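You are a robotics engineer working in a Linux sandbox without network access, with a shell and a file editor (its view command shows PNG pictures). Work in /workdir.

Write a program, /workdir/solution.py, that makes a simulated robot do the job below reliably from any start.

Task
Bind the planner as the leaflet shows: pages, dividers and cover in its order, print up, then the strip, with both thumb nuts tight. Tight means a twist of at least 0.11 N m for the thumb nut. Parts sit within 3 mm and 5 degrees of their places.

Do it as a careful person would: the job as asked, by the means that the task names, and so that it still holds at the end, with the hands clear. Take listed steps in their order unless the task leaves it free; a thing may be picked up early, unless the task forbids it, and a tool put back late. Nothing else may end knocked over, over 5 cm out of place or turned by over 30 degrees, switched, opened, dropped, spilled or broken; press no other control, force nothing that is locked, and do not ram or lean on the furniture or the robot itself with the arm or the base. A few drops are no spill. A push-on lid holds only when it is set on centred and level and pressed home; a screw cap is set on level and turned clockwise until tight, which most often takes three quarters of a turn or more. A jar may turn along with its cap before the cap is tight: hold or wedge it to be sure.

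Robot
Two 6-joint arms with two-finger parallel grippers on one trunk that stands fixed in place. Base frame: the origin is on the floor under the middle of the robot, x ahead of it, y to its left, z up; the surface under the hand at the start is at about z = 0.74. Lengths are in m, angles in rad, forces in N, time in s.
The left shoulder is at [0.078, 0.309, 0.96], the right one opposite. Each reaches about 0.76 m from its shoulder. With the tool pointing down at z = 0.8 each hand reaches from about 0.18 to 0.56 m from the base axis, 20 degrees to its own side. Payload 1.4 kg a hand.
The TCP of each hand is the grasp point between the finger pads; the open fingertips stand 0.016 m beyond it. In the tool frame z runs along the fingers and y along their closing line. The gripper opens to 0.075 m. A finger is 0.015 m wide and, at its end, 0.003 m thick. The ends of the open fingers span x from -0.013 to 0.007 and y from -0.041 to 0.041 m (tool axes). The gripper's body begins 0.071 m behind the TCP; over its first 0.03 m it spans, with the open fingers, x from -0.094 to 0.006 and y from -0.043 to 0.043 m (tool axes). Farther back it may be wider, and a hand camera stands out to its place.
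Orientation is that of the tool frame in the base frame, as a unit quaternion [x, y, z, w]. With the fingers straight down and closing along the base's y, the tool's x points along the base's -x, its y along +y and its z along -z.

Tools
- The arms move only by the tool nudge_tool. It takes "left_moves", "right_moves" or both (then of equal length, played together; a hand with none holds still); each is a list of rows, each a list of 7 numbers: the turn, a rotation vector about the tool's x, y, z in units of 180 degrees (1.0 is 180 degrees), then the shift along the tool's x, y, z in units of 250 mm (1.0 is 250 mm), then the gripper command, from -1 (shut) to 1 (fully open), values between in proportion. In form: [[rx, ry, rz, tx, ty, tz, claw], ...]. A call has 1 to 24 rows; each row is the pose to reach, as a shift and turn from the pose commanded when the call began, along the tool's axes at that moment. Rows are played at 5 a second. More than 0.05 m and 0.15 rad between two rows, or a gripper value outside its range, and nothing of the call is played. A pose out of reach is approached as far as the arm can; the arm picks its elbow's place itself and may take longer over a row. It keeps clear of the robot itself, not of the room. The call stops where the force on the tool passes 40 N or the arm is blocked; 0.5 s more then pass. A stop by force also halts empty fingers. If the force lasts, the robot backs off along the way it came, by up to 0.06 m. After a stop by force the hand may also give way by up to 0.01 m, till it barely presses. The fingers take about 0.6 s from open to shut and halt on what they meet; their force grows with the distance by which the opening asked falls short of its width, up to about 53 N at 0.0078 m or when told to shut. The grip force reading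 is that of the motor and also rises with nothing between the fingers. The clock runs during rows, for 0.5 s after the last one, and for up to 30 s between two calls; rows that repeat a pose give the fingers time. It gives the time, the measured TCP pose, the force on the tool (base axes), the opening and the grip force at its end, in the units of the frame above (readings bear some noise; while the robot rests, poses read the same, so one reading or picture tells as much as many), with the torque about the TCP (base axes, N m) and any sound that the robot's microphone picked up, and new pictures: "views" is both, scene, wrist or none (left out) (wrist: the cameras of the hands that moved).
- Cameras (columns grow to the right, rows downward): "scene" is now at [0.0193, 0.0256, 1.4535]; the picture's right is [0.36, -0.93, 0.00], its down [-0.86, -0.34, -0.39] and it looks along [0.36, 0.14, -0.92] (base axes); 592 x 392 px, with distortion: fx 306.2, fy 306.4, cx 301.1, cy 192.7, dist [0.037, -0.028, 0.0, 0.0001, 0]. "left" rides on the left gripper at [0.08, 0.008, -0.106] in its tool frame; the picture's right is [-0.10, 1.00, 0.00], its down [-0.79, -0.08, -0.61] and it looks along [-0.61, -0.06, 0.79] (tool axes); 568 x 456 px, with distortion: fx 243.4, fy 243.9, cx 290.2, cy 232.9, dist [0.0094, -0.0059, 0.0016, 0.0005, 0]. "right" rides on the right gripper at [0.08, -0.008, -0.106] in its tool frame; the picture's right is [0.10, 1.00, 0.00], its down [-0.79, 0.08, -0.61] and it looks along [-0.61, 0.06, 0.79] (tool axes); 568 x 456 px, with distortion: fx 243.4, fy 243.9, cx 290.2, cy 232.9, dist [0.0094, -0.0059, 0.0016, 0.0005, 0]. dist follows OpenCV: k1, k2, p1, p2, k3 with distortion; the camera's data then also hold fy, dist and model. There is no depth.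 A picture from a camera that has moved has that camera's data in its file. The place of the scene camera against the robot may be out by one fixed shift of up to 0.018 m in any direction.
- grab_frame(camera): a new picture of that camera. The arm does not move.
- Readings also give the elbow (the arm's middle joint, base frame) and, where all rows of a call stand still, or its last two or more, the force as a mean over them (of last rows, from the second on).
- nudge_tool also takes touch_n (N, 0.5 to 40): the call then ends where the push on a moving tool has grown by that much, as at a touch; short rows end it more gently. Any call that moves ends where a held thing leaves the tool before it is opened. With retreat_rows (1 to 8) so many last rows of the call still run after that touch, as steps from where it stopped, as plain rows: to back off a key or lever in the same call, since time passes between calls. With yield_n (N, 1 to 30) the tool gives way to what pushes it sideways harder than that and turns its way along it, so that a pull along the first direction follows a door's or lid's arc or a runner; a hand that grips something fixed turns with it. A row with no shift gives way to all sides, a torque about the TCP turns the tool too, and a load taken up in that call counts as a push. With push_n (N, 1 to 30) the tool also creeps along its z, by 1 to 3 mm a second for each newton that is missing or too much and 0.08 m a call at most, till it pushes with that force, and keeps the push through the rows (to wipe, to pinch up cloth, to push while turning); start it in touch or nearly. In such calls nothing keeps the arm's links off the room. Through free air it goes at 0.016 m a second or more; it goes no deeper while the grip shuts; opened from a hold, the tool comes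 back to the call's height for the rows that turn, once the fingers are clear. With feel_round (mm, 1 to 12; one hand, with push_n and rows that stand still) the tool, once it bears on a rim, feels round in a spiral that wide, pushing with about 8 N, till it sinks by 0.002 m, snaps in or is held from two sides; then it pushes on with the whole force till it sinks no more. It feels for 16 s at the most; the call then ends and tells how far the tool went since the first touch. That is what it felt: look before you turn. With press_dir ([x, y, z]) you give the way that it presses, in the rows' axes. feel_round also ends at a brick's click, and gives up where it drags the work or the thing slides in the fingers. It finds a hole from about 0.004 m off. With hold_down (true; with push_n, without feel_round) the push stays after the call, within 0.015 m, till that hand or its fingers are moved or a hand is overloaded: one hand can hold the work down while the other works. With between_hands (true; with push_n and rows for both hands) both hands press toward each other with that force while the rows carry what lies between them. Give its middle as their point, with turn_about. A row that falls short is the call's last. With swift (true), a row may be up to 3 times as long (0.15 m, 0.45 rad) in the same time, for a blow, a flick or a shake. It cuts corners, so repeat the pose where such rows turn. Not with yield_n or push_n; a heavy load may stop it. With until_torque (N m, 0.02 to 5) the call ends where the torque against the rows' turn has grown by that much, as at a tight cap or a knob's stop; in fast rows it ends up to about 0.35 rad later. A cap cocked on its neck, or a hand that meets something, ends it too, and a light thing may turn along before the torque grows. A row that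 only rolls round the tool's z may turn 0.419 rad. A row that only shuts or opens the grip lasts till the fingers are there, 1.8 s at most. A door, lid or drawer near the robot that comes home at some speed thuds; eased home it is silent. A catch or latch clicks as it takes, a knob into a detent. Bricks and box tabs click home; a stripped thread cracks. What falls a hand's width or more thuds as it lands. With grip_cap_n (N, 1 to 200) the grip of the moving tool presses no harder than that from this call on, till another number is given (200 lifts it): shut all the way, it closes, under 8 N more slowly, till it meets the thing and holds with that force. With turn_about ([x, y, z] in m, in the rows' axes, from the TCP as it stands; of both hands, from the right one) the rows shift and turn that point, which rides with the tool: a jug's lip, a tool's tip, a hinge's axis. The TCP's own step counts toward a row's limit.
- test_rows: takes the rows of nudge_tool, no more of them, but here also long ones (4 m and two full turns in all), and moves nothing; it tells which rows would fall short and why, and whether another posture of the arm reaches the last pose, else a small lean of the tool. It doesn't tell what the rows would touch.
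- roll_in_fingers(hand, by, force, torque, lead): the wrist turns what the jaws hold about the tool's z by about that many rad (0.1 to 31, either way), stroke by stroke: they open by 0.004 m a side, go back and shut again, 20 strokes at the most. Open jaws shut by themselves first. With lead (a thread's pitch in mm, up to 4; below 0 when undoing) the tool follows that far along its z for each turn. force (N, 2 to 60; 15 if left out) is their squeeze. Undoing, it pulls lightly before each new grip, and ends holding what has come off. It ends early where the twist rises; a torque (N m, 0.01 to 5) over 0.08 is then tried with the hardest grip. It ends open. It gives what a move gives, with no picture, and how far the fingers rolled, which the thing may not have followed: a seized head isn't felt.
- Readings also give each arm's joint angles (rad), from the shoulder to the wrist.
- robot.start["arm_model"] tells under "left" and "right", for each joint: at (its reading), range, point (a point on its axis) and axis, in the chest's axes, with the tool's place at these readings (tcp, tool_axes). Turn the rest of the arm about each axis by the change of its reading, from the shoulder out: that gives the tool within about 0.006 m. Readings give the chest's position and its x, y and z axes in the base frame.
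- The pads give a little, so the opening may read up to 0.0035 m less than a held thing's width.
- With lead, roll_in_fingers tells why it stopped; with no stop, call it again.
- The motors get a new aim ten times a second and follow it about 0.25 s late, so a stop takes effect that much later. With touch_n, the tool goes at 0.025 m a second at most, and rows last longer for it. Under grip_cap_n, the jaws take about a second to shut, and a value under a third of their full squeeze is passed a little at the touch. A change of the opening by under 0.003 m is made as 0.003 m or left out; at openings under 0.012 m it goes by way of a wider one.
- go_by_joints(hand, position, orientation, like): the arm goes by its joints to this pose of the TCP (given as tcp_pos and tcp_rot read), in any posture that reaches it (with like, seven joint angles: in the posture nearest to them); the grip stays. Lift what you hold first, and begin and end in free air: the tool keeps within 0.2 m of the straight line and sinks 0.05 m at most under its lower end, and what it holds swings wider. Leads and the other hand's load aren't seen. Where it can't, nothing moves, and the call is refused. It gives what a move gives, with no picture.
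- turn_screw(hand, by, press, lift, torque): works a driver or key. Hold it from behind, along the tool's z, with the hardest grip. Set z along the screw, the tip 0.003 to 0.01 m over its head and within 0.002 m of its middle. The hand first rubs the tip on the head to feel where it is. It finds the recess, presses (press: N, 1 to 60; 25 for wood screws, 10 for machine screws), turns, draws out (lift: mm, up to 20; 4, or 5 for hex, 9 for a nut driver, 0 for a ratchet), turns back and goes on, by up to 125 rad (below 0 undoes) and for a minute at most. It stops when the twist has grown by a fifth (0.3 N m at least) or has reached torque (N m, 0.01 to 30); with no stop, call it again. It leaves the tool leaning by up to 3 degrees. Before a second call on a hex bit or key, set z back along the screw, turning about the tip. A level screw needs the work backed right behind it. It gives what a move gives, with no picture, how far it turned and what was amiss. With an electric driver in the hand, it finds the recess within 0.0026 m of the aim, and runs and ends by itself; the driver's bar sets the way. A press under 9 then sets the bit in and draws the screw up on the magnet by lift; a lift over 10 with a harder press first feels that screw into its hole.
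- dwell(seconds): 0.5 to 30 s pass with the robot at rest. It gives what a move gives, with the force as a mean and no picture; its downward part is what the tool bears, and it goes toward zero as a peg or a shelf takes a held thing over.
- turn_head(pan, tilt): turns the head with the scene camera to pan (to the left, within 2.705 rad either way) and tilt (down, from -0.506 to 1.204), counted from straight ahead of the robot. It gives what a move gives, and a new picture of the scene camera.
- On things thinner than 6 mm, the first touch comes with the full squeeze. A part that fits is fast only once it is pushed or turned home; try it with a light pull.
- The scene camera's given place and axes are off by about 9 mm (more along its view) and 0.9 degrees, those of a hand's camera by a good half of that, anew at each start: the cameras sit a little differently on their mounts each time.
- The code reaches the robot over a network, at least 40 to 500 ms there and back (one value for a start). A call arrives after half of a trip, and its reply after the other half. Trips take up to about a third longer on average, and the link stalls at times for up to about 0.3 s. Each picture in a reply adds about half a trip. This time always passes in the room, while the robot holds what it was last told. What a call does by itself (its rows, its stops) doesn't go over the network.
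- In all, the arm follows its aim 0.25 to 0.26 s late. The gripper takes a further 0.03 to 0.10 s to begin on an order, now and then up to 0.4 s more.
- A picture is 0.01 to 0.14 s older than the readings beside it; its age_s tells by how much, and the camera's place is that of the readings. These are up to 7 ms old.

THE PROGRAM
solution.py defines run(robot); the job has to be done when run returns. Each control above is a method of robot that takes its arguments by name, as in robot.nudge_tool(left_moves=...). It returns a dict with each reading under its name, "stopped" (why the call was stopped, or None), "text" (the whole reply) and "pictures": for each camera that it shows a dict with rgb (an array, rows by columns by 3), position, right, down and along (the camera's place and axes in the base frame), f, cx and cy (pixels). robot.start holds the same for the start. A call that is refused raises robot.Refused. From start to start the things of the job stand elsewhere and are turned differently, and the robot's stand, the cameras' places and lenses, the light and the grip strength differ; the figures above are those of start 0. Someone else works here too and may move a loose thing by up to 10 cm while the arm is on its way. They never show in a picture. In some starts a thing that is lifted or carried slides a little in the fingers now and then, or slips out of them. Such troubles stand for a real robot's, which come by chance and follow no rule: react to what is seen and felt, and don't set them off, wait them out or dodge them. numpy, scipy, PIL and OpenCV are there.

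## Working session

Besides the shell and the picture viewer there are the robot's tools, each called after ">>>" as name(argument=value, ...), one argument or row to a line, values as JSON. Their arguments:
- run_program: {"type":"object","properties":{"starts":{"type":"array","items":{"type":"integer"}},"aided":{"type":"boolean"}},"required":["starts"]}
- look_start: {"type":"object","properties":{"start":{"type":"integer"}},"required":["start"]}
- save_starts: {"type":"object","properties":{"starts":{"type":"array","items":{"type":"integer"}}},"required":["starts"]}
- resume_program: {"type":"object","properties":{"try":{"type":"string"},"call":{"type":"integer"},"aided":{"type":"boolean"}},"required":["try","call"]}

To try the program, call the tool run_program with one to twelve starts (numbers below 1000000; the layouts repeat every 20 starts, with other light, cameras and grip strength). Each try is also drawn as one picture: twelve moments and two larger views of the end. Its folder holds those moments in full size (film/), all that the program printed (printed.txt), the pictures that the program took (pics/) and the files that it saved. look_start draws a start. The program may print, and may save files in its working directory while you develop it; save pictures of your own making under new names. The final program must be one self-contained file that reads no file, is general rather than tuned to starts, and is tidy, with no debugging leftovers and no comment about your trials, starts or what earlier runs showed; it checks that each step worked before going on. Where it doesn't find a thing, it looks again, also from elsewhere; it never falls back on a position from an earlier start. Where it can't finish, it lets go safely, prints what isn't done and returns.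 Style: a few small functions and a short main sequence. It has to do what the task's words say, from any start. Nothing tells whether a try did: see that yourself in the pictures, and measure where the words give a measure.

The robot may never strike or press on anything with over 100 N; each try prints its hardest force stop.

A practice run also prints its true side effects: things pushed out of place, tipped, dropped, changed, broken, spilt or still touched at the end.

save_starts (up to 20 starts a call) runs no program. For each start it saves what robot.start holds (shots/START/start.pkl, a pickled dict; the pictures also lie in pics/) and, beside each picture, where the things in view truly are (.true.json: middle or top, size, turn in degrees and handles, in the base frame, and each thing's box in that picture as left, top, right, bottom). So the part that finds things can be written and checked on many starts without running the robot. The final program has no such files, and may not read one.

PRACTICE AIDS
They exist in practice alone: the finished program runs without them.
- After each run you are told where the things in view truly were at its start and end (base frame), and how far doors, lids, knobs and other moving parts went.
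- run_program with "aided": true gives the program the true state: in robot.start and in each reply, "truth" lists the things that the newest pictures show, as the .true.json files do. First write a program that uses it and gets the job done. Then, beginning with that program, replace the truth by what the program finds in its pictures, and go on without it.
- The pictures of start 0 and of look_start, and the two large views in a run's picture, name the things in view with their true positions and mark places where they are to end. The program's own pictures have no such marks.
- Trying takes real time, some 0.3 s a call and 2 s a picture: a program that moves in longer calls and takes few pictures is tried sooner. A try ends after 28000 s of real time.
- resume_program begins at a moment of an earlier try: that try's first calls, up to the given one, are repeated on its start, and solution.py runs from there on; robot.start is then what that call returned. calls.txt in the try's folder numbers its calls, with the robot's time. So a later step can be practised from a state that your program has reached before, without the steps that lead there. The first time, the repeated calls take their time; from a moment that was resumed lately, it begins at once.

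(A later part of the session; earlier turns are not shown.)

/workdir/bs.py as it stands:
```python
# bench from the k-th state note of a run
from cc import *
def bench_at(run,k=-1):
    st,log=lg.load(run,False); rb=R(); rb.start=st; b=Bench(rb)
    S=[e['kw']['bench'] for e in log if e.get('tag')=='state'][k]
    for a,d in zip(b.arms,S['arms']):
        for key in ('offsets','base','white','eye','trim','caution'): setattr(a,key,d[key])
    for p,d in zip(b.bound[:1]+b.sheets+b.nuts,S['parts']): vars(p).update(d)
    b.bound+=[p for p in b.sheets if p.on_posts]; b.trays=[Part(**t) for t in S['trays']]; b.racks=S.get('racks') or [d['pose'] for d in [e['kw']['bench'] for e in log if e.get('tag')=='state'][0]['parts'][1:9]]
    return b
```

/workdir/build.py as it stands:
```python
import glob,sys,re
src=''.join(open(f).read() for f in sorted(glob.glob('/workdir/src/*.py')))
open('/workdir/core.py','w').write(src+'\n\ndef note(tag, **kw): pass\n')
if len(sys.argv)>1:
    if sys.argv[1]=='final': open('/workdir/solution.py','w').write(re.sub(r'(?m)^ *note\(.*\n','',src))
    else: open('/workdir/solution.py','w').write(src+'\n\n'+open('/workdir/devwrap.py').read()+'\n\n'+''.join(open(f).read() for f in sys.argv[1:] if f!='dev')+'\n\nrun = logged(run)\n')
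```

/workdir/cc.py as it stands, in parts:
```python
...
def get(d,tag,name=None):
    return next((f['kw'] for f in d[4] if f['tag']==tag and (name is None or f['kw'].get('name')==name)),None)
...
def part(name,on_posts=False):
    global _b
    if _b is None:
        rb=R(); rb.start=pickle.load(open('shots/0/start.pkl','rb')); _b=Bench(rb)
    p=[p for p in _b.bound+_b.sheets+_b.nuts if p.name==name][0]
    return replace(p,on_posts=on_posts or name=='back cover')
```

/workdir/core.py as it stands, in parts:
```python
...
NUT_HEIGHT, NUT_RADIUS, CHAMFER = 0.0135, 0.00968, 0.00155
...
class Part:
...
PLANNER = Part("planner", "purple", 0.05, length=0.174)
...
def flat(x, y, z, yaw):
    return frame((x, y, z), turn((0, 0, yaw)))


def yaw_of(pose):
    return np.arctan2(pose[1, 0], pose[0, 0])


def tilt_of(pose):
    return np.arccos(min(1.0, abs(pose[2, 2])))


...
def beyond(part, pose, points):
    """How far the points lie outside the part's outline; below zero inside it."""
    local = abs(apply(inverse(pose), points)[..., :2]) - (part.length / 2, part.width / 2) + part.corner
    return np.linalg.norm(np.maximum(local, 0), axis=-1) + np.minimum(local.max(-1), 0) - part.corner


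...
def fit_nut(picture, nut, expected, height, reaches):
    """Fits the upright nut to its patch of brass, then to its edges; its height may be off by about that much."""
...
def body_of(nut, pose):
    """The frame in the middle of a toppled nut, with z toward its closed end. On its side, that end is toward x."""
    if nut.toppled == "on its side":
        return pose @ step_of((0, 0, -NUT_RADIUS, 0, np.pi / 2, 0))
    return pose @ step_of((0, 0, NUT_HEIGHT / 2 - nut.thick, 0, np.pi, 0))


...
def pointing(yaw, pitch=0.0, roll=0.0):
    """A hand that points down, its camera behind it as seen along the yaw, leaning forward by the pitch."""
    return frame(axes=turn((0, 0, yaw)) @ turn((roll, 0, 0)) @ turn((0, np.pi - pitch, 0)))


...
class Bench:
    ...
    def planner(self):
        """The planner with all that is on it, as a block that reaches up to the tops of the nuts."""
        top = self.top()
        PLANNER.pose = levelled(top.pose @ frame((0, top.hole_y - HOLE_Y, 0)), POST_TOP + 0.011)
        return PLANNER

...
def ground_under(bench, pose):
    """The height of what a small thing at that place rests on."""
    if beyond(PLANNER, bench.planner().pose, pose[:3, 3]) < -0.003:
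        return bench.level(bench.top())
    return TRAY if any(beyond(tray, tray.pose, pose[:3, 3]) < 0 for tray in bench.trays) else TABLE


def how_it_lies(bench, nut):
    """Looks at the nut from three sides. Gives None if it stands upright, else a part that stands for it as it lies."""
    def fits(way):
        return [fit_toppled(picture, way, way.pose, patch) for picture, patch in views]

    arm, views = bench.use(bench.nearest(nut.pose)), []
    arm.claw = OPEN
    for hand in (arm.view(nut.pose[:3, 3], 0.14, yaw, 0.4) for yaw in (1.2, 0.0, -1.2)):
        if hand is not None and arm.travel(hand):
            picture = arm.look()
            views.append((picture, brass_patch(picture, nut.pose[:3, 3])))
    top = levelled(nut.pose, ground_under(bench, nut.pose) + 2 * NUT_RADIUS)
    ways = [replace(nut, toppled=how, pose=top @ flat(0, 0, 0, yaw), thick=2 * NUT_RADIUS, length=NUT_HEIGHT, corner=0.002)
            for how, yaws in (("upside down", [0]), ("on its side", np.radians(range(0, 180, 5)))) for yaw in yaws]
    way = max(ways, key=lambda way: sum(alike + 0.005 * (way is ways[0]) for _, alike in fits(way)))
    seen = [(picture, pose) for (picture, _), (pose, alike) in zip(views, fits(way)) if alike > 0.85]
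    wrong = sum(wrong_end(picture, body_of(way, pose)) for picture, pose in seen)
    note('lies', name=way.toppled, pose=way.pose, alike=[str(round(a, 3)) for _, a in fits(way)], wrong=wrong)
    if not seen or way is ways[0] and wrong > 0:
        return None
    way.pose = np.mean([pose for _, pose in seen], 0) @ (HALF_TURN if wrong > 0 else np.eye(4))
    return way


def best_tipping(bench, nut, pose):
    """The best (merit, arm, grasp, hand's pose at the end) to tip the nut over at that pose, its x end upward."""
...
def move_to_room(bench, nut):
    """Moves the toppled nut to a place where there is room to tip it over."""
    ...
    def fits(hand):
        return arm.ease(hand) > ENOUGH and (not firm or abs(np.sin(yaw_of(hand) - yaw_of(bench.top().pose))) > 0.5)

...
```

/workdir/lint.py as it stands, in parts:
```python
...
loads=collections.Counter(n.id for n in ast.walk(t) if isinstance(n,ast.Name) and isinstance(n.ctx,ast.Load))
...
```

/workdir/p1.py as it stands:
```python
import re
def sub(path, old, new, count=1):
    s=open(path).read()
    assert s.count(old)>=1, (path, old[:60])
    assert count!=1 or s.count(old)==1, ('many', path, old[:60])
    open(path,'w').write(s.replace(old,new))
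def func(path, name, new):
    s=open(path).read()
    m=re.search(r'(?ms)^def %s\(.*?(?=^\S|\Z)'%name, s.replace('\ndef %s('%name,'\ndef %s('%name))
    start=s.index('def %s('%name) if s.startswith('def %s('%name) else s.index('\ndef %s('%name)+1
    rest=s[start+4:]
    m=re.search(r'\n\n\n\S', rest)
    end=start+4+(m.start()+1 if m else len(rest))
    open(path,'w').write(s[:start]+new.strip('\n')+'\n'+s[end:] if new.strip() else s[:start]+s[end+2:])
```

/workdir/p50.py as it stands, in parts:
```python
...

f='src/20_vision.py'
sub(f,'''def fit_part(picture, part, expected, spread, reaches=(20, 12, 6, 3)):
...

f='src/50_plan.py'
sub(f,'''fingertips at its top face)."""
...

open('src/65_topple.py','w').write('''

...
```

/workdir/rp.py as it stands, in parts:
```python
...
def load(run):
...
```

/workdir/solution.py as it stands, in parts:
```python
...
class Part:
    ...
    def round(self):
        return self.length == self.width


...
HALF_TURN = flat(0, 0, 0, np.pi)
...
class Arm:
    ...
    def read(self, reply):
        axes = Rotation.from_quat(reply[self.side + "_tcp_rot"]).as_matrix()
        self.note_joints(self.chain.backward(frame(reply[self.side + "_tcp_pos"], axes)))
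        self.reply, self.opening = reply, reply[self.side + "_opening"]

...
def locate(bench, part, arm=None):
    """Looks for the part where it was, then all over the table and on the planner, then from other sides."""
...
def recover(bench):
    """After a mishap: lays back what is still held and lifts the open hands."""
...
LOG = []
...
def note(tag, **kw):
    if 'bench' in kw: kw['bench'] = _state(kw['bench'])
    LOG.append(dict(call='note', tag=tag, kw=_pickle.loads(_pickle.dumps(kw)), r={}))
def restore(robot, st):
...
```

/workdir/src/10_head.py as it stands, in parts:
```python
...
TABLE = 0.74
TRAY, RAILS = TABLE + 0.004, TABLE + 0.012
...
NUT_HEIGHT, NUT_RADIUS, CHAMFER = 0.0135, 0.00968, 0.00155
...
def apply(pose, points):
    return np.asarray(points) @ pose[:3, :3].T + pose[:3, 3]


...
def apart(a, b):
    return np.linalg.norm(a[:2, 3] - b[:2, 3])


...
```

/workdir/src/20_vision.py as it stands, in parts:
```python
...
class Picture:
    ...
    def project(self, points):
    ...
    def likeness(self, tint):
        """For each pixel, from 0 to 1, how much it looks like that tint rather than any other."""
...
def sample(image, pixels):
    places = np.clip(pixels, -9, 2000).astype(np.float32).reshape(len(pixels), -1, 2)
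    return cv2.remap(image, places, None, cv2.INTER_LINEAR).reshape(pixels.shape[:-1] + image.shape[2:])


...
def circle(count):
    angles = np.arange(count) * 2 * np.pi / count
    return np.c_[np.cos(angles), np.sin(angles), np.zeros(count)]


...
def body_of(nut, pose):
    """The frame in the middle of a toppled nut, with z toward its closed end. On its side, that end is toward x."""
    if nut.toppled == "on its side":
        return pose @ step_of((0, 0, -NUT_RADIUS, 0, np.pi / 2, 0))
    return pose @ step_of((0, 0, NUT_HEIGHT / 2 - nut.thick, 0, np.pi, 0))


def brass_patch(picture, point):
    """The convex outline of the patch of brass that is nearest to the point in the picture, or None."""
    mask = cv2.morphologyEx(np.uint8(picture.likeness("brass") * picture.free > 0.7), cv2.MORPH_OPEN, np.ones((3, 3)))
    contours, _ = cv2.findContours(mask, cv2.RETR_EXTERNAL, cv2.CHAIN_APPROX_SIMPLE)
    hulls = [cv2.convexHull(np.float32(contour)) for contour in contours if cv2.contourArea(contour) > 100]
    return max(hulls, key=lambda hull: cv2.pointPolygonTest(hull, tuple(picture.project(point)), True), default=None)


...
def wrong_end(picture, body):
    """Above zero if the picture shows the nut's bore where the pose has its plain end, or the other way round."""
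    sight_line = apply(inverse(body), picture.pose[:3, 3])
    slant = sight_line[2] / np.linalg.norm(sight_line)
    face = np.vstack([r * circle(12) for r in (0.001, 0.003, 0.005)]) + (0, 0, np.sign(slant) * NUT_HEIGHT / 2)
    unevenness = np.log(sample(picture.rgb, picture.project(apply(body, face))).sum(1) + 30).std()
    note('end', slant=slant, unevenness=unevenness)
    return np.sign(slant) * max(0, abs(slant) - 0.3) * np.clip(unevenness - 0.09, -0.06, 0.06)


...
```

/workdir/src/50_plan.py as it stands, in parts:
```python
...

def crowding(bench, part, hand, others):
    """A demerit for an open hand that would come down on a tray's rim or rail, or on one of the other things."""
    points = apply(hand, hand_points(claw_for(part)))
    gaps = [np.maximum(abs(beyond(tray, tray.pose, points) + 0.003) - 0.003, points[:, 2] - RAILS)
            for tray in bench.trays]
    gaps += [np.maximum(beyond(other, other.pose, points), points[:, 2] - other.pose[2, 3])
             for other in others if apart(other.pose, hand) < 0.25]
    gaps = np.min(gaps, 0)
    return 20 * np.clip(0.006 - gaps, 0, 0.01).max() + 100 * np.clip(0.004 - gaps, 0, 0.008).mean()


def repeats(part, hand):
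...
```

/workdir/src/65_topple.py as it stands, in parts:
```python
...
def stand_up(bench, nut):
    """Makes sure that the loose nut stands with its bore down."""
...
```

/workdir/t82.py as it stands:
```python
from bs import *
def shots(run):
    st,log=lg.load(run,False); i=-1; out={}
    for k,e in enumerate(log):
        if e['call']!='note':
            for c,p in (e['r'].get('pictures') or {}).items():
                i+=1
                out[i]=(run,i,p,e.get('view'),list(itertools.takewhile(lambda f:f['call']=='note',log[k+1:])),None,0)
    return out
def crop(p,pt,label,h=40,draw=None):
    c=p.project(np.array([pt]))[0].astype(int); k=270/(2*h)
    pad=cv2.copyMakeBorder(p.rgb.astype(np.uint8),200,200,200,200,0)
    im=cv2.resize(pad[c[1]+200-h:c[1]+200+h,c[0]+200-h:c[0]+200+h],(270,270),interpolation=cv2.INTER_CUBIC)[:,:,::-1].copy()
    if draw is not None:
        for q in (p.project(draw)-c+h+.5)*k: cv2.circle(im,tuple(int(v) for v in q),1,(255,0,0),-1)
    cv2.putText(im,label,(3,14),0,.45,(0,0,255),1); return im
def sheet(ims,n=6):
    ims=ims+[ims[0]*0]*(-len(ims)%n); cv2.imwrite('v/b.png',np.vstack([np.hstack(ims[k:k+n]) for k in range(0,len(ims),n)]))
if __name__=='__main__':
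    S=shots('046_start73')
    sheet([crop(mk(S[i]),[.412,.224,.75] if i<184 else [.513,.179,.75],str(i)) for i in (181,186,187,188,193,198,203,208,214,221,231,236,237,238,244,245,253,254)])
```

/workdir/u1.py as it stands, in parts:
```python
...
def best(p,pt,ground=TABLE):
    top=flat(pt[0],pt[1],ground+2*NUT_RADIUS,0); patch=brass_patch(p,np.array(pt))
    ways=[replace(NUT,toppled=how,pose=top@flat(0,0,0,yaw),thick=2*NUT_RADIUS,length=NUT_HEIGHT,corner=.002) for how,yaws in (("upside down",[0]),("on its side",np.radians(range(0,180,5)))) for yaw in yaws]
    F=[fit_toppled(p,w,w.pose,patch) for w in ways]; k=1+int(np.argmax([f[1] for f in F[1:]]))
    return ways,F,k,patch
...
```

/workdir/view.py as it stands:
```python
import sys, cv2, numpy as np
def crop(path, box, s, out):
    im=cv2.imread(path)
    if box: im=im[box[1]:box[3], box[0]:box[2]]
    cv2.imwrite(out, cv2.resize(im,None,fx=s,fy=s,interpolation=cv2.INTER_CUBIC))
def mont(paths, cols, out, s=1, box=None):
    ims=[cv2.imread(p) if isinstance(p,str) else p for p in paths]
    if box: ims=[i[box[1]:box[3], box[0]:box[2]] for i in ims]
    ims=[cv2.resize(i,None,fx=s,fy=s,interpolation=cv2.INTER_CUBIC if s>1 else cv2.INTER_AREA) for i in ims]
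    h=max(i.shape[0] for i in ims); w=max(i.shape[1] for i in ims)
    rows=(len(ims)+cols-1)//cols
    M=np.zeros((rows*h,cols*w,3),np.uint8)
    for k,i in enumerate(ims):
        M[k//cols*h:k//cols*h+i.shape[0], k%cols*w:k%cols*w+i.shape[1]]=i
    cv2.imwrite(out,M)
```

View /workdir/v/b.png

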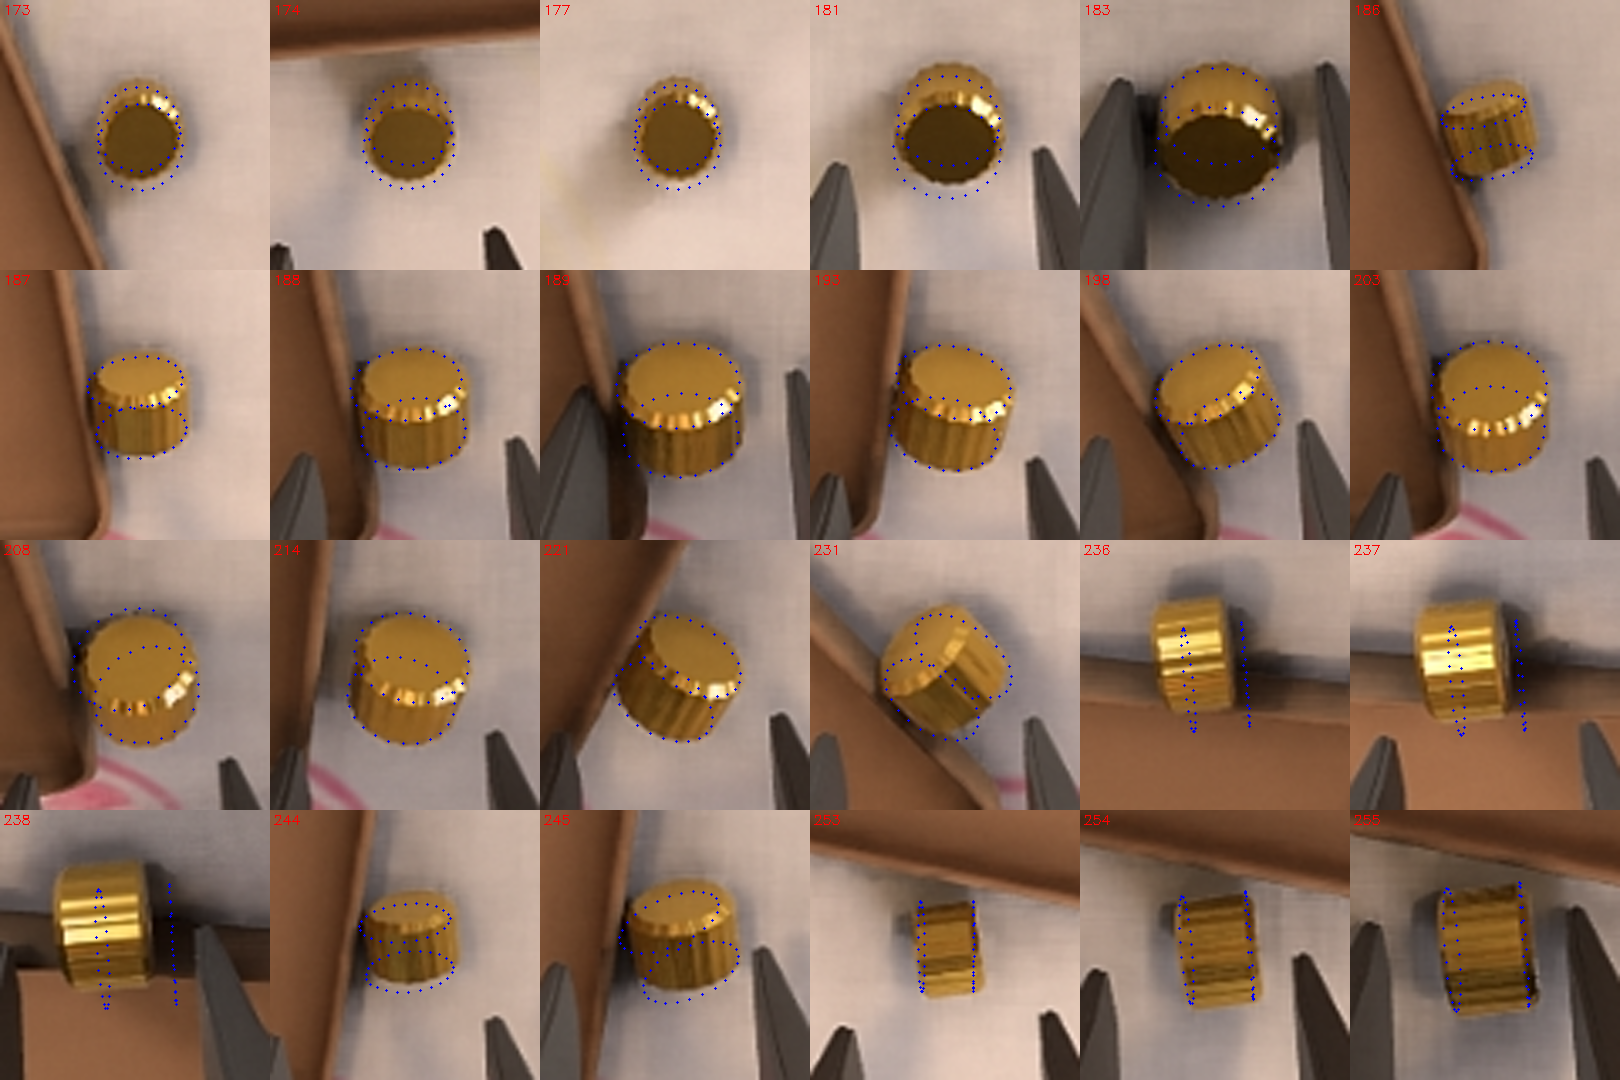

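```bash
cd /workdir && cat > p51.py <<'EOF'
from p1 import sub,func
f='src/20_vision.py'
sub(f,'''    mask = cv2.morphologyEx(np.uint8(picture.likeness("brass") * picture.free > 0.7), cv2.MORPH_OPEN, np.ones((3, 3)))
    contours, _ = cv2.findContours(mask, cv2.RETR_EXTERNAL, cv2.CHAIN_APPROX_SIMPLE)
''','''    mask = np.uint8((picture.tints @ (-1, -1, 0) > 0.4) * (picture.likeness("brass") > 0.4) * picture.free)
    mask = cv2.morphologyEx(cv2.morphologyEx(mask, cv2.MORPH_OPEN, np.ones((3, 3))), cv2.MORPH_CLOSE, np.ones((9, 9)))
    contours, _ = cv2.findContours(mask, cv2.RETR_EXTERNAL, cv2.CHAIN_APPROX_SIMPLE)
''')
sub(f,'''    unevenness = np.log(sample(picture.rgb, picture.project(apply(body, face))).sum(1) + 30).std()
''','''    pixels = picture.project(apply(body, face + 0.0018 * np.vstack([circle(8), (0, 0, 0)])[:, None]))
    unevenness = np.log(sample(picture.rgb, pixels).sum(2) + 30).std(1).min()
''')
EOF
python3 p51.py && python3 build.py && rm -f v/b.png && python3 u1.py && cat > u2.py <<'EOF'
from u1 import *
import glob,os
E=[]; core.note=lambda tag,**kw:E.append(kw)
ims=[]
for run in sorted(os.path.basename(p) for p in glob.glob('runs/04[3456]_*')):
    S=shots(run); out=[]
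    for i,d in S.items():
        n=get(d,'sight','thumb nut')
        if n is None or n['pose'][2,3]>.765 or d[3] is None or run=='046_start73' and i>183: continue
        p=mk(d); pt=apply(n['pose'],(0,0,-.007))
        if p.pose[2,3]-pt[2]<.11: continue
        ways,F,k,patch=best(p,pt,TABLE if n['pose'][2,3]<.7555 else TRAY)
        b=body_of(ways[0],F[0][0]); wrong_end(p,b)
        out.append((n['share'],F[0][1],F[k][1],1e3*apart(F[0][0],n['pose']),E[-1]['unevenness']))
        if (F[0][1]<.88 or out[-1][3]>4) and len(ims)<24: ims.append(crop(p,pt,f'{run[9:]} {i}',draw=apply(b,np.vstack([NUT_RADIUS*circle(24)+(0,0,e*.0057) for e in(1,-1)]))))
    o=np.array(out)
    if len(o): print(run,len(o),'share min %.2f med %.2f | alike min %.2f med %.2f | side-up med %.3f | off max %.1f med %.1f | unev max %.3f'%(o[:,0].min(),np.median(o[:,0]),o[:,1].min(),np.median(o[:,1]),np.median(o[:,2]-o[:,1]),o[:,3].max(),np.median(o[:,3]),o[:,4].max()))
if ims: sheet(ims); os.rename('v/b.png','v/c.png')
EOF
cp v/b.png v/a.png; python3 u2.py
```

```text
173 up 0.947 side 0.947 yaw 135 worst 0.851 [508. 185.] slant -0.94 unev 0.010
174 up 0.962 side 0.949 yaw 75 worst 0.874 [506. 186.] slant -0.91 unev 0.019
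177 up 0.956 side 0.952 yaw 160 worst 0.858 [414. 223.] slant -0.94 unev 0.009
181 up 0.953 side 0.939 yaw 115 worst 0.879 [413. 224.] slant -0.87 unev 0.011
183 up 0.965 side 0.942 yaw 0 worst 0.901 [412. 224.] slant -0.82 unev 0.023
186 up 0.852 side 0.913 yaw 175 worst 0.757 [515. 175.] slant 0.33 unev 0.017
187 up 0.964 side 0.982 yaw 175 worst 0.877 [512. 177.] slant 0.53 unev 0.016
188 up 0.967 side 0.981 yaw 0 worst 0.892 [512. 177.] slant -0.64 unev 0.016
189 up 0.966 side 0.980 yaw 175 worst 0.897 [512. 176.] slant 0.70 unev 0.017
193 up 0.962 side 0.984 yaw 0 worst 0.885 [511. 179.] slant -0.62 unev 0.017
198 up 0.957 side 0.980 yaw 5 worst 0.881 [512. 179.] slant -0.59 unev 0.024
203 up 0.947 side 0.964 yaw 0 worst 0.894 [510. 179.] slant -0.76 unev 0.016
208 up 0.936 side 0.964 yaw 35 worst 0.886 [509. 181.] slant -0.65 unev 0.017
214 up 0.958 side 0.979 yaw 0 worst 0.895 [510. 180.] slant -0.76 unev 0.010
221 up 0.950 side 0.986 yaw 0 worst 0.875 [513. 174.] slant -0.59 unev 0.018
231 up 0.939 side 0.987 yaw 0 worst 0.861 [514. 176.] slant -0.51 unev 0.039
236 up 0.907 side 0.974 yaw 0 worst 0.871 [509. 186.] slant 0.08 unev 0.033
237 up 0.891 side 0.975 yaw 0 worst 0.865 [509. 185.] slant 0.11 unev 0.047
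238 up 0.889 side 0.975 yaw 0 worst 0.870 [508. 187.] slant 0.09 unev 0.133
244 up 0.865 side 0.913 yaw 5 worst 0.780 [512. 184.] slant -0.42 unev 0.017
245 up 0.945 side 0.975 yaw 0 worst 0.861 [511. 185.] slant -0.50 unev 0.024
253 up 0.886 side 0.960 yaw 0 worst 0.818 [510. 184.] slant -0.07 unev 0.099
254 up 0.895 side 0.969 yaw 0 worst 0.839 [510. 185.] slant -0.06 unev 0.054
255 up 0.905 side 0.979 yaw 0 worst 0.854 [510. 185.] slant -0.07 unev 0.056
043_start63 12 share min 0.46 med 0.94 | alike min 0.81 med 0.93 | side-up med 0.019 | off max 7.0 med 2.7 | unev max 0.049
043_start64 23 share min 0.80 med 1.00 | alike min 0.87 med 0.95 | side-up med 0.001 | off max 3.4 med 1.6 | unev max 0.219
043_start68 12 share min 0.95 med 1.00 | alike min 0.93 med 0.95 | side-up med -0.008 | off max 2.0 med 1.1 | unev max 0.041
043_start74 10 share min 0.84 med 0.90 | alike min 0.95 med 0.96 | side-up med -0.006 | off max 2.9 med 1.8 | unev max 0.038
044_start66 10 share min 0.98 med 1.00 | alike min 0.93 med 0.95 | side-up med -0.007 | off max 1.7 med 1.0 | unev max 0.053
044_start69 10 share min 1.00 med 1.00 | alike min 0.91 med 0.96 | side-up med -0.004 | off max 3.2 med 1.0 | unev max 0.092
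044_start75 14 share min 0.86 med 0.95 | alike min 0.89 med 0.92 | side-up med 0.023 | off max 3.0 med 1.4 | unev max 0.060
044_start77 15 share min 0.85 med 1.00 | alike min 0.96 med 0.97 | side-up med -0.021 | off max 3.6 med 0.6 | unev max 0.027
044_start78 21 share min 0.00 med 1.00 | alike min 0.00 med 0.97 | side-up med 0.000 | off max 3.6 med 1.1 | unev max 0.082
045_start62 8 share min 0.99 med 1.00 | alike min 0.97 med 0.98 | side-up med -0.023 | off max 2.0 med 0.5 | unev max 0.053
045_start65 10 share min 0.98 med 1.00 | alike min 0.92 med 0.93 | side-up med 0.023 | off max 2.3 med 1.3 | unev max 0.047
045_start67 13 share min 1.00 med 1.00 | alike min 0.92 med 0.97 | side-up med -0.016 | off max 1.8 med 0.9 | unev max 0.039
045_start71 11 share min 0.95 med 1.00 | alike min 0.94 med 0.97 | side-up med -0.015 | off max 3.3 med 0.9 | unev max 0.072
045_start72 15 share min 0.79 med 1.00 | alike min 0.93 med 0.97 | side-up med -0.017 | off max 3.2 med 1.3 | unev max 0.022
045_start83 10 share min 0.92 med 1.00 | alike min 0.90 med 0.94 | side-up med 0.013 | off max 2.5 med 1.9 | unev max 0.092
046_start103 18 share min 0.95 med 1.00 | alike min 0.91 med 0.94 | side-up med 0.002 | off max 2.7 med 1.0 | unev max 0.056
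046_start70 14 share min 0.97 med 1.00 | alike min 0.93 med 0.95 | side-up med -0.013 | off max 1.5 med 0.8 | unev max 0.066
046_start73 14 share min 0.00 med 1.00 | alike min 0.00 med 0.96 | side-up med -0.015 | off max 2.1 med 0.7 | unev max 0.025
```

```bash
cd /workdir && cat > p52.py <<'EOF'
from p1 import sub,func
f='src/65_topple.py'
sub(f,'''    ways = [replace(nut, toppled=how, pose=top @ flat(0, 0, 0, yaw), thick=2 * NUT_RADIUS, length=NUT_HEIGHT, corner=0.002)
            for how, yaws in (("upside down", [0]), ("on its side", np.radians(range(0, 180, 5)))) for yaw in yaws]
    way = max(ways, key=lambda way: sum(alike + 0.005 * (way is ways[0]) for _, alike in fits(way)))
''','''    on_end = replace(nut, toppled="upside down", pose=top, thick=2 * NUT_RADIUS, length=NUT_HEIGHT, corner=0.002)
    ways = [replace(on_end, toppled="on its side", pose=top @ flat(0, 0, 0, yaw)) for yaw in np.arange(0, np.pi, 0.08)]
    edges = sum(0.15 * (fit_nut(picture, nut, nut.pose, 0.003, (12, 6, 3))[1] - 0.8) for picture, _ in views)
    way = max(ways + [on_end], key=lambda way: sum(alike for _, alike in fits(way)) + edges * (way is on_end))
''')
sub(f,'way is ways[0] and wrong > 0','way is on_end and wrong >= 0')
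sub(f,'wrong=wrong)','wrong=wrong, edges=edges)')
EOF
python3 p52.py && python3 build.py && python3 lint.py; cat > u3.py <<'EOF'
from bs import *
import core,time,glob,os
def full(run,k):
    b=bench_at(run,k); st,log=lg.load(run,False)
    S=[e['kw']['bench'] for e in log if e.get('tag')=='state'][k]; b.rails=[Part(**t) for t in S['rails']]; return b
def P(p): return '(%.0f %.0f %.0f %.0fd)'%(p[0,3]*1e3,p[1,3]*1e3,(p[2,3]-.74)*1e3,np.degrees(yaw_of(p)))
core.pick_up=lambda b,arm,nut,grasp,t: print('   pick',arm.side,'yaw %.0f pitch %.2f'%(np.degrees(yaw_of(grasp@pointing(0))),tilt_of(grasp)),end=' ')
core.set_down=lambda arm,pose: print('->',P(pose),'tip merit %.2f'%best_tipping(b,lying,pose)[0],best_tipping(b,lying,pose)[1].side)
rng=np.random.default_rng(0)
for run in sys.argv[1:]:
    b=full(run,9); nut=b.nuts[1]; print(run,'planner',P(b.top().pose),[P(t.pose) for t in b.trays],[n.on_posts for n in b.nuts])
    spots=[(.514,.176,np.pi)] if run=='046_start73' else []
    while len(spots)<3:
        q=np.r_[b.top().pose[:2,3]+rng.uniform(-.15,.15,2),rng.uniform(0,6.28)]
        if beyond(PLANNER,b.planner().pose,np.r_[q[:2],0])>.012 and q[0]>.27: spots.append(q)
    for x,y,yaw in spots:
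        top=flat(x,y,0,yaw); top[2,3]=ground_under(b,top)+2*NUT_RADIUS
        lying=replace(nut,toppled='on its side',pose=top,thick=2*NUT_RADIUS,length=NUT_HEIGHT,corner=.002)
        t=time.time(); print(' ',P(top),'merit %.2f'%best_tipping(b,lying,top)[0],end='')
        try: move_to_room(b,lying)
        except Missing as e: print(e)
    print('  %.1fs'%(time.time()-t))
EOF
python3 u3.py 046_start73 046_start103 045_start72
```

```text
undefined []
1819 lines
046_start73 planner (333 311 40 -90d) ['(425 593 12 -0d)', '(399 34 12 0d)'] [True, False]
  (514 176 19 180d) merit -inf   pick left yaw 180 pitch 0.10 -> (412 254 19 90d) tip merit 0.25 left
  (374 242 19 15d) merit -0.15   pick left yaw 0 pitch 0.10 -> (412 254 19 60d) tip merit 0.25 left
  (365 380 19 -164d) merit -inf   pick left yaw 180 pitch 0.10 -> (412 254 19 90d) tip merit 0.25 left
  6.5s
046_start103 planner (416 82 41 -1d) ['(516 373 12 3d)', '(500 -173 12 -0d)'] [True, False]
  (546 177 19 1d) merit -inf   pick left yaw 90 pitch 0.10 -> (460 370 23 -87d) tip merit 0.25 left
  (523 -58 23 -97d) merit -inf   pick right yaw 180 pitch 0.35 -> (444 -261 23 90d) tip merit 0.25 right
  (319 191 19 -165d) merit -inf   pick left yaw 180 pitch 0.10 -> (460 370 23 93d) tip merit 0.25 left
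  5.4s
045_start72 planner (267 287 39 91d) ['(369 564 12 -6d)', '(329 14 12 -5d)'] [True, False]
  (412 342 19 -126d) merit -inf   pick left yaw 180 pitch 0.10 -> (379 229 19 90d) tip merit 0.25 left
  (334 294 19 112d) merit -0.28   pick left yaw -90 pitch 0.15 -> (379 229 19 60d) tip merit 0.25 left
  (385 205 19 -136d) merit 0.14   pick left yaw 180 pitch 0.10 -> (379 229 19 90d) tip merit 0.25 left
  3.9s
```

```bash
cd /workdir && cat > p53.py <<'EOF'
from p1 import sub,func
f='src/50_plan.py'
sub(f,'''    gaps = np.min(gaps, 0)
    return 20 * np.clip(0.006 - gaps, 0, 0.01).max() + 100 * np.clip(0.004 - gaps, 0, 0.008).mean()
''','''    gaps = np.min(gaps, 0)
    demerit = 20 * np.clip(0.006 - gaps, 0, 0.01).max() + 100 * np.clip(0.004 - gaps, 0, 0.008).mean()
    return demerit + 20 * athwart_rim(bench, hand) if part.toppled else demerit
''')
sub(f,'''def crowding(bench,''','''def athwart_rim(bench, hand):
    """How far the fingers close across a nearby rim, against which a rolling nut tends to stop."""
    tips = [beyond(tray, tray.pose, apply(hand, [(0, 0.015, 0), (0, -0.015, 0)])) for tray in bench.trays]
    return sum(np.ptp(pair) for pair in tips if abs(pair.mean()) < 0.025)


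def crowding(bench,''')
EOF
python3 p53.py && python3 build.py && python3 lint.py && python3 u3.py 046_start73 | head -3
cat > mkx.py <<'EOF'
import lg,pickle,base64,sys
st,log=lg.load('046_start73',False)
S=[e['kw']['bench'] for e in log if e.get('tag')=='state'][9]
open('x_state.py','w').write('import base64\nSTATE=_pickle.loads(base64.b64decode(%r))\n'%base64.b64encode(pickle.dumps(S)).decode())
EOF
python3 mkx.py; cat > x1.py <<'EOF'

def run(robot):
    global wrong_end, how_it_lies
    b = restore(robot, STATE); nut = b.nuts[1]
    nut.pose = flat(.414, .224, .7535, 0); nut.tried = [np.eye(4)]
    real, count = how_it_lies, [0]
    def spy(bench, nut):
        way = real(bench, nut); count[0] += 1
        n = next(e['kw'] for e in LOG[::-1] if e.get('tag') == 'lies')
        T = next(e['r']['truth'] for e in LOG[::-1] if e['r'].get('truth'))
        print('lies', way and way.toppled, way and (way.pose[:3, 3].round(3), round(np.degrees(yaw_of(way.pose)))), n['alike'], 'wrong %.3f edges %.3f' % (n['wrong'], n['edges']),
              [(t['centre'], t['yaw'], t['tilt']) for t in T if 'nut' in t['name'] and t['centre'][2] < .77])
        if way is not None and count[0] <= 2 and way.toppled == 'on its side':
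            way.pose = way.pose @ HALF_TURN
        return way
    how_it_lies = spy
    locate(b, nut)
    for k in range(3):
        try:
            stand_up(b, nut); break
        except Trouble as e:
            print('trouble', e); note('trouble', name=str(e)); recover(b); locate(b, nut)
EOF
python3 build.py dev x_state.py x1.py && python3 -c "import ast;ast.parse(open('solution.py').read())"; sed -n '500,508p' runs/046_start73/calls.txt | cut -c1-120
```

```text
undefined []
1826 lines
046_start73 planner (333 311 40 -90d) ['(425 593 12 -0d)', '(399 34 12 0d)'] [True, False]
  (514 176 19 180d) merit -inf   pick left yaw -90 pitch 0.10 -> (412 254 19 60d) tip merit 0.25 left
  (374 242 19 15d) merit -0.15   pick left yaw 0 pitch 0.10 -> (412 254 19 60d) tip merit 0.25 left
500 1197.4 s nudge_tool
501 1199.5 s nudge_tool
502 1200.3 s go_by_joints
503 1201.7 s nudge_tool
504 1204.1 s nudge_tool
505 1207.3 s nudge_tool
506 1207.3 s grab_frame
507 1212.2 s nudge_tool
508 1212.3 s grab_frame
```

>>> resume_program(
  try="046_start73",
  call=506,
  aided=true,
)

```text
start 73: the program ran to its end; ended at 1559 s after 146 calls; force stops 0; side effects: none; picture: runs/047_start73/film.png
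truly, at the start (base frame, m): planner back cover middle [0.38, 0.305, 0.764], turned -54.0 degrees; green page block middle [0.367, 0.587, 0.756], turned 0.0 degrees; green divider middle [0.348, -0.063, 0.753], turned 0.0 degrees; yellow page block middle [0.367, 0.499, 0.756], turned 0.0 degrees; yellow divider middle [0.348, 0.113, 0.753], turned 0.0 degrees; pink page block middle [0.367, 0.675, 0.756], turned 0.0 degrees; pink divider middle [0.348, 0.025, 0.753], turned 0.0 degrees; planner front cover middle [0.517, 0.587, 0.753], turned -90.0 degrees; binding strip middle [0.495, -0.025, 0.754], turned -90.0 degrees; thumb nut middle [0.521, 0.108, 0.751], turned -43.0 degrees; thumb nut middle [0.505, 0.184, 0.747], turned 64.0 degrees; brown divider tray middle [0.4, 0.025, 0.746], turned -90.0 degrees; planner leaflet middle [0.697, 0.305, 0.873], turned -89.0 degrees; grey page tray middle [0.422, 0.587, 0.746], turned -90.0 degrees
truly, at the end (base frame, m): planner back cover middle [0.321, 0.308, 0.764], turned -86.0 degrees; green page block middle [0.322, 0.308, 0.747], turned -86.0 degrees; green divider middle [0.322, 0.302, 0.752], turned -86.0 degrees; yellow page block middle [0.322, 0.308, 0.757], turned -86.0 degrees; yellow divider middle [0.321, 0.303, 0.762], turned -86.0 degrees; pink page block middle [0.321, 0.308, 0.767], turned -86.0 degrees; pink divider middle [0.321, 0.302, 0.772], turned -86.0 degrees; planner front cover middle [0.321, 0.308, 0.774], turned -86.0 degrees; binding strip middle [0.339, 0.309, 0.778], turned -86.0 degrees; thumb nut middle [0.336, 0.361, 0.791], turned -122.0 degrees; thumb nut middle [0.449, 0.347, 0.747], turned 141.0 degrees; planner leaflet middle [0.697, 0.305, 0.873], turned -89.0 degrees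; grey page tray middle [0.422, 0.587, 0.746], turned -90.0 degrees; brown divider tray middle [0.4, 0.025, 0.746], turned -90.0 degrees
truly, parts that move: pink notebook cover turns from 0 (shut) to 185 (open) degrees: -0 at the start, -0 to -0 on the way, -0 at the end; lilac notebook cover turns from 0 (shut) to 185 (open) degrees: -0 at the start, -0 to -0 on the way, -0 at the end; four-sticker case lid turns from 0 (shut) to 175 (open) degrees: -0 at the start, -0 to -0 on the way, -0 at the end
lies on its side (array([0.513, 0.176, 0.759]), 179) ['0.914', '0.973', '0.975'] wrong -0.014 edges -0.052 [([0.512, 0.175, 0.75], -93.0, 89)]
lies on its side (array([0.403, 0.257, 0.759]), 64) ['0.917', '0.923', '0.918'] wrong -0.024 edges -0.036 [([0.404, 0.256, 0.75], 150.0, 90)]
lies upside down (array([0.408, 0.258, 0.759]), 0) ['0.971', '0.959', '0.96'] wrong -0.093 edges 0.021 [([0.408, 0.257, 0.747], 176.0, 180)]
lies on its side (array([0.4  , 0.257, 0.759]), 69) ['0.92', '0.929', '0.918'] wrong -0.021 edges -0.032 [([0.401, 0.256, 0.75], 149.0, 90)]
trouble lost hold of the thumb nut
lies upside down (array([0.455, 0.357, 0.759]), 0) ['0.962', '0.963', '0.964'] wrong -0.093 edges 0.021 [([0.454, 0.354, 0.747], -177.0, 180)]
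lies on its side (array([0.449, 0.353, 0.759]), 92) ['0.969', '0.961', '0.98'] wrong -0.029 edges -0.062 [([0.45, 0.351, 0.75], 177.0, 90)]
lies None None ['0.964', '0.97', '0.964'] wrong 0.094 edges 0.086 [([0.449, 0.347, 0.747], 141.0, 0)]
calls 146 cpu 27
```

```bash
cd /workdir && python3 tr.py 047_start73 sight grasp gripped trouble tipping end room | cut -c1-190 | grep -v " sight " | head -70; python3 - <<'EOF'
import lg
st,log=lg.load('047_start73',False); n=0
k=next(i for i,e in enumerate(log) if e.get('tag')=='trouble')
for e in log[k-9:k+1]:
    print(e['call'],e.get('tag',''),e['r'].get('left_opening'),e['r'].get('left_tcp_pos'),e['r'].get('stopped'),len(e['kw'].get('left_moves',[])))
EOF
cat > u4.py <<'EOF'
from t82 import *
S=shots('047_start73'); ims=[]
for i,d in S.items():
    if d[3] is None: continue
    p=mk(d); T=None
    n=get(d,'sight','thumb nut')
    if n is not None and get(d,'grasp') : ims.append(crop(p,n['pose'][:3,3]-(0,0,.008),str(i),h=60))
    elif get(d,'lies'): ims.append(crop(p,get(d,'lies')['pose'][:3,3]-(0,0,.008),str(i)+' lies'))
sheet(ims)
EOF
rm -f v/b.png; python3 u4.py
```

```text
14#6 end slant=0.349 unevenness=0.129
14#6 end slant=0.561 unevenness=0.018
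14#6 end slant=0.0747 unevenness=0.155
14#6 tipping merit=-inf
14#6 room pose=(412 254 19.4 -120d) left
21#9 grasp thumb nut miss=-0.3 0.3 -14.3 depth=0.0147
23#9 gripped thumb nut opening=0.0133
36#13 end slant=-0.578 unevenness=0.215
36#13 end slant=-0.198 unevenness=0.0573
36#13 end slant=0.456 unevenness=0.0408
36#13 tipping merit=0.25
43#16 grasp thumb nut miss=-3.0 0.4 -14.9 depth=0.0147
45#16 gripped thumb nut opening=0.0194
58#20 end slant=-0.811 unevenness=0.534
58#20 end slant=-0.819 unevenness=0.488
58#20 end slant=-0.814 unevenness=0.429
58#20 tipping merit=0.25
65#23 grasp thumb nut miss=1.9 -2.7 -13.4 depth=0.0147
66#23 gripped thumb nut opening=0.0194
79#27 end slant=-0.577 unevenness=0.191
79#27 end slant=-0.158 unevenness=0.163
79#27 end slant=0.485 unevenness=0.0687
79#27 tipping merit=0.25
86#30 grasp thumb nut miss=2.5 -2.6 -13.0 depth=0.0147
87#30 gripped thumb nut opening=0.0193
88 nudge_tool !! stopped in row 8 (left hand): the held thing left the tool; the commanded pose is now the measured one  t: 1417.7 left_tcp_pos: [0.41, 0.2669, 0.8251] left_tcp_rot: [-0.556,
89#30 trouble lost hold of the thumb nut
101#35 end slant=-0.813 unevenness=0.52
101#35 end slant=-0.817 unevenness=0.359
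101#35 end slant=-0.812 unevenness=0.455
101#35 tipping merit=0.25
108#38 grasp thumb nut miss=1.3 -4.0 -13.7 depth=0.0147
111#39 grasp thumb nut miss=0.8 -1.3 -13.5 depth=0.0147
112#39 gripped thumb nut opening=0.0193
125#43 end slant=-0.561 unevenness=0.304
125#43 end slant=-0.07 unevenness=0.0329
125#43 end slant=0.521 unevenness=0.015
125#43 tipping merit=0.25
132#46 grasp thumb nut miss=0.6 0.4 -13.8 depth=0.0147
133#46 gripped thumb nut opening=0.0193
146#50 end slant=-0.819 unevenness=0.0125
146#50 end slant=-0.822 unevenness=0.00768
146#50 end slant=-0.819 unevenness=0.00634
note sight None None None 0
nudge_tool  0.0305 [0.4072, 0.266, 0.761] None 12
grab_frame  None None None 0
note sight None None None 0
note grasp None None None 0
nudge_tool  0.0193 [0.4078, 0.266, 0.7602] None 3
note gripped None None None 0
nudge_tool  0.0 [0.41, 0.2669, 0.8251] stopped in row 8 (left hand): the held thing left the tool; the commanded pose is now the measured one 24
go_by_joints  0.0 [0.4097, 0.2666, 0.8246] None 0
note trouble None None None 0
```

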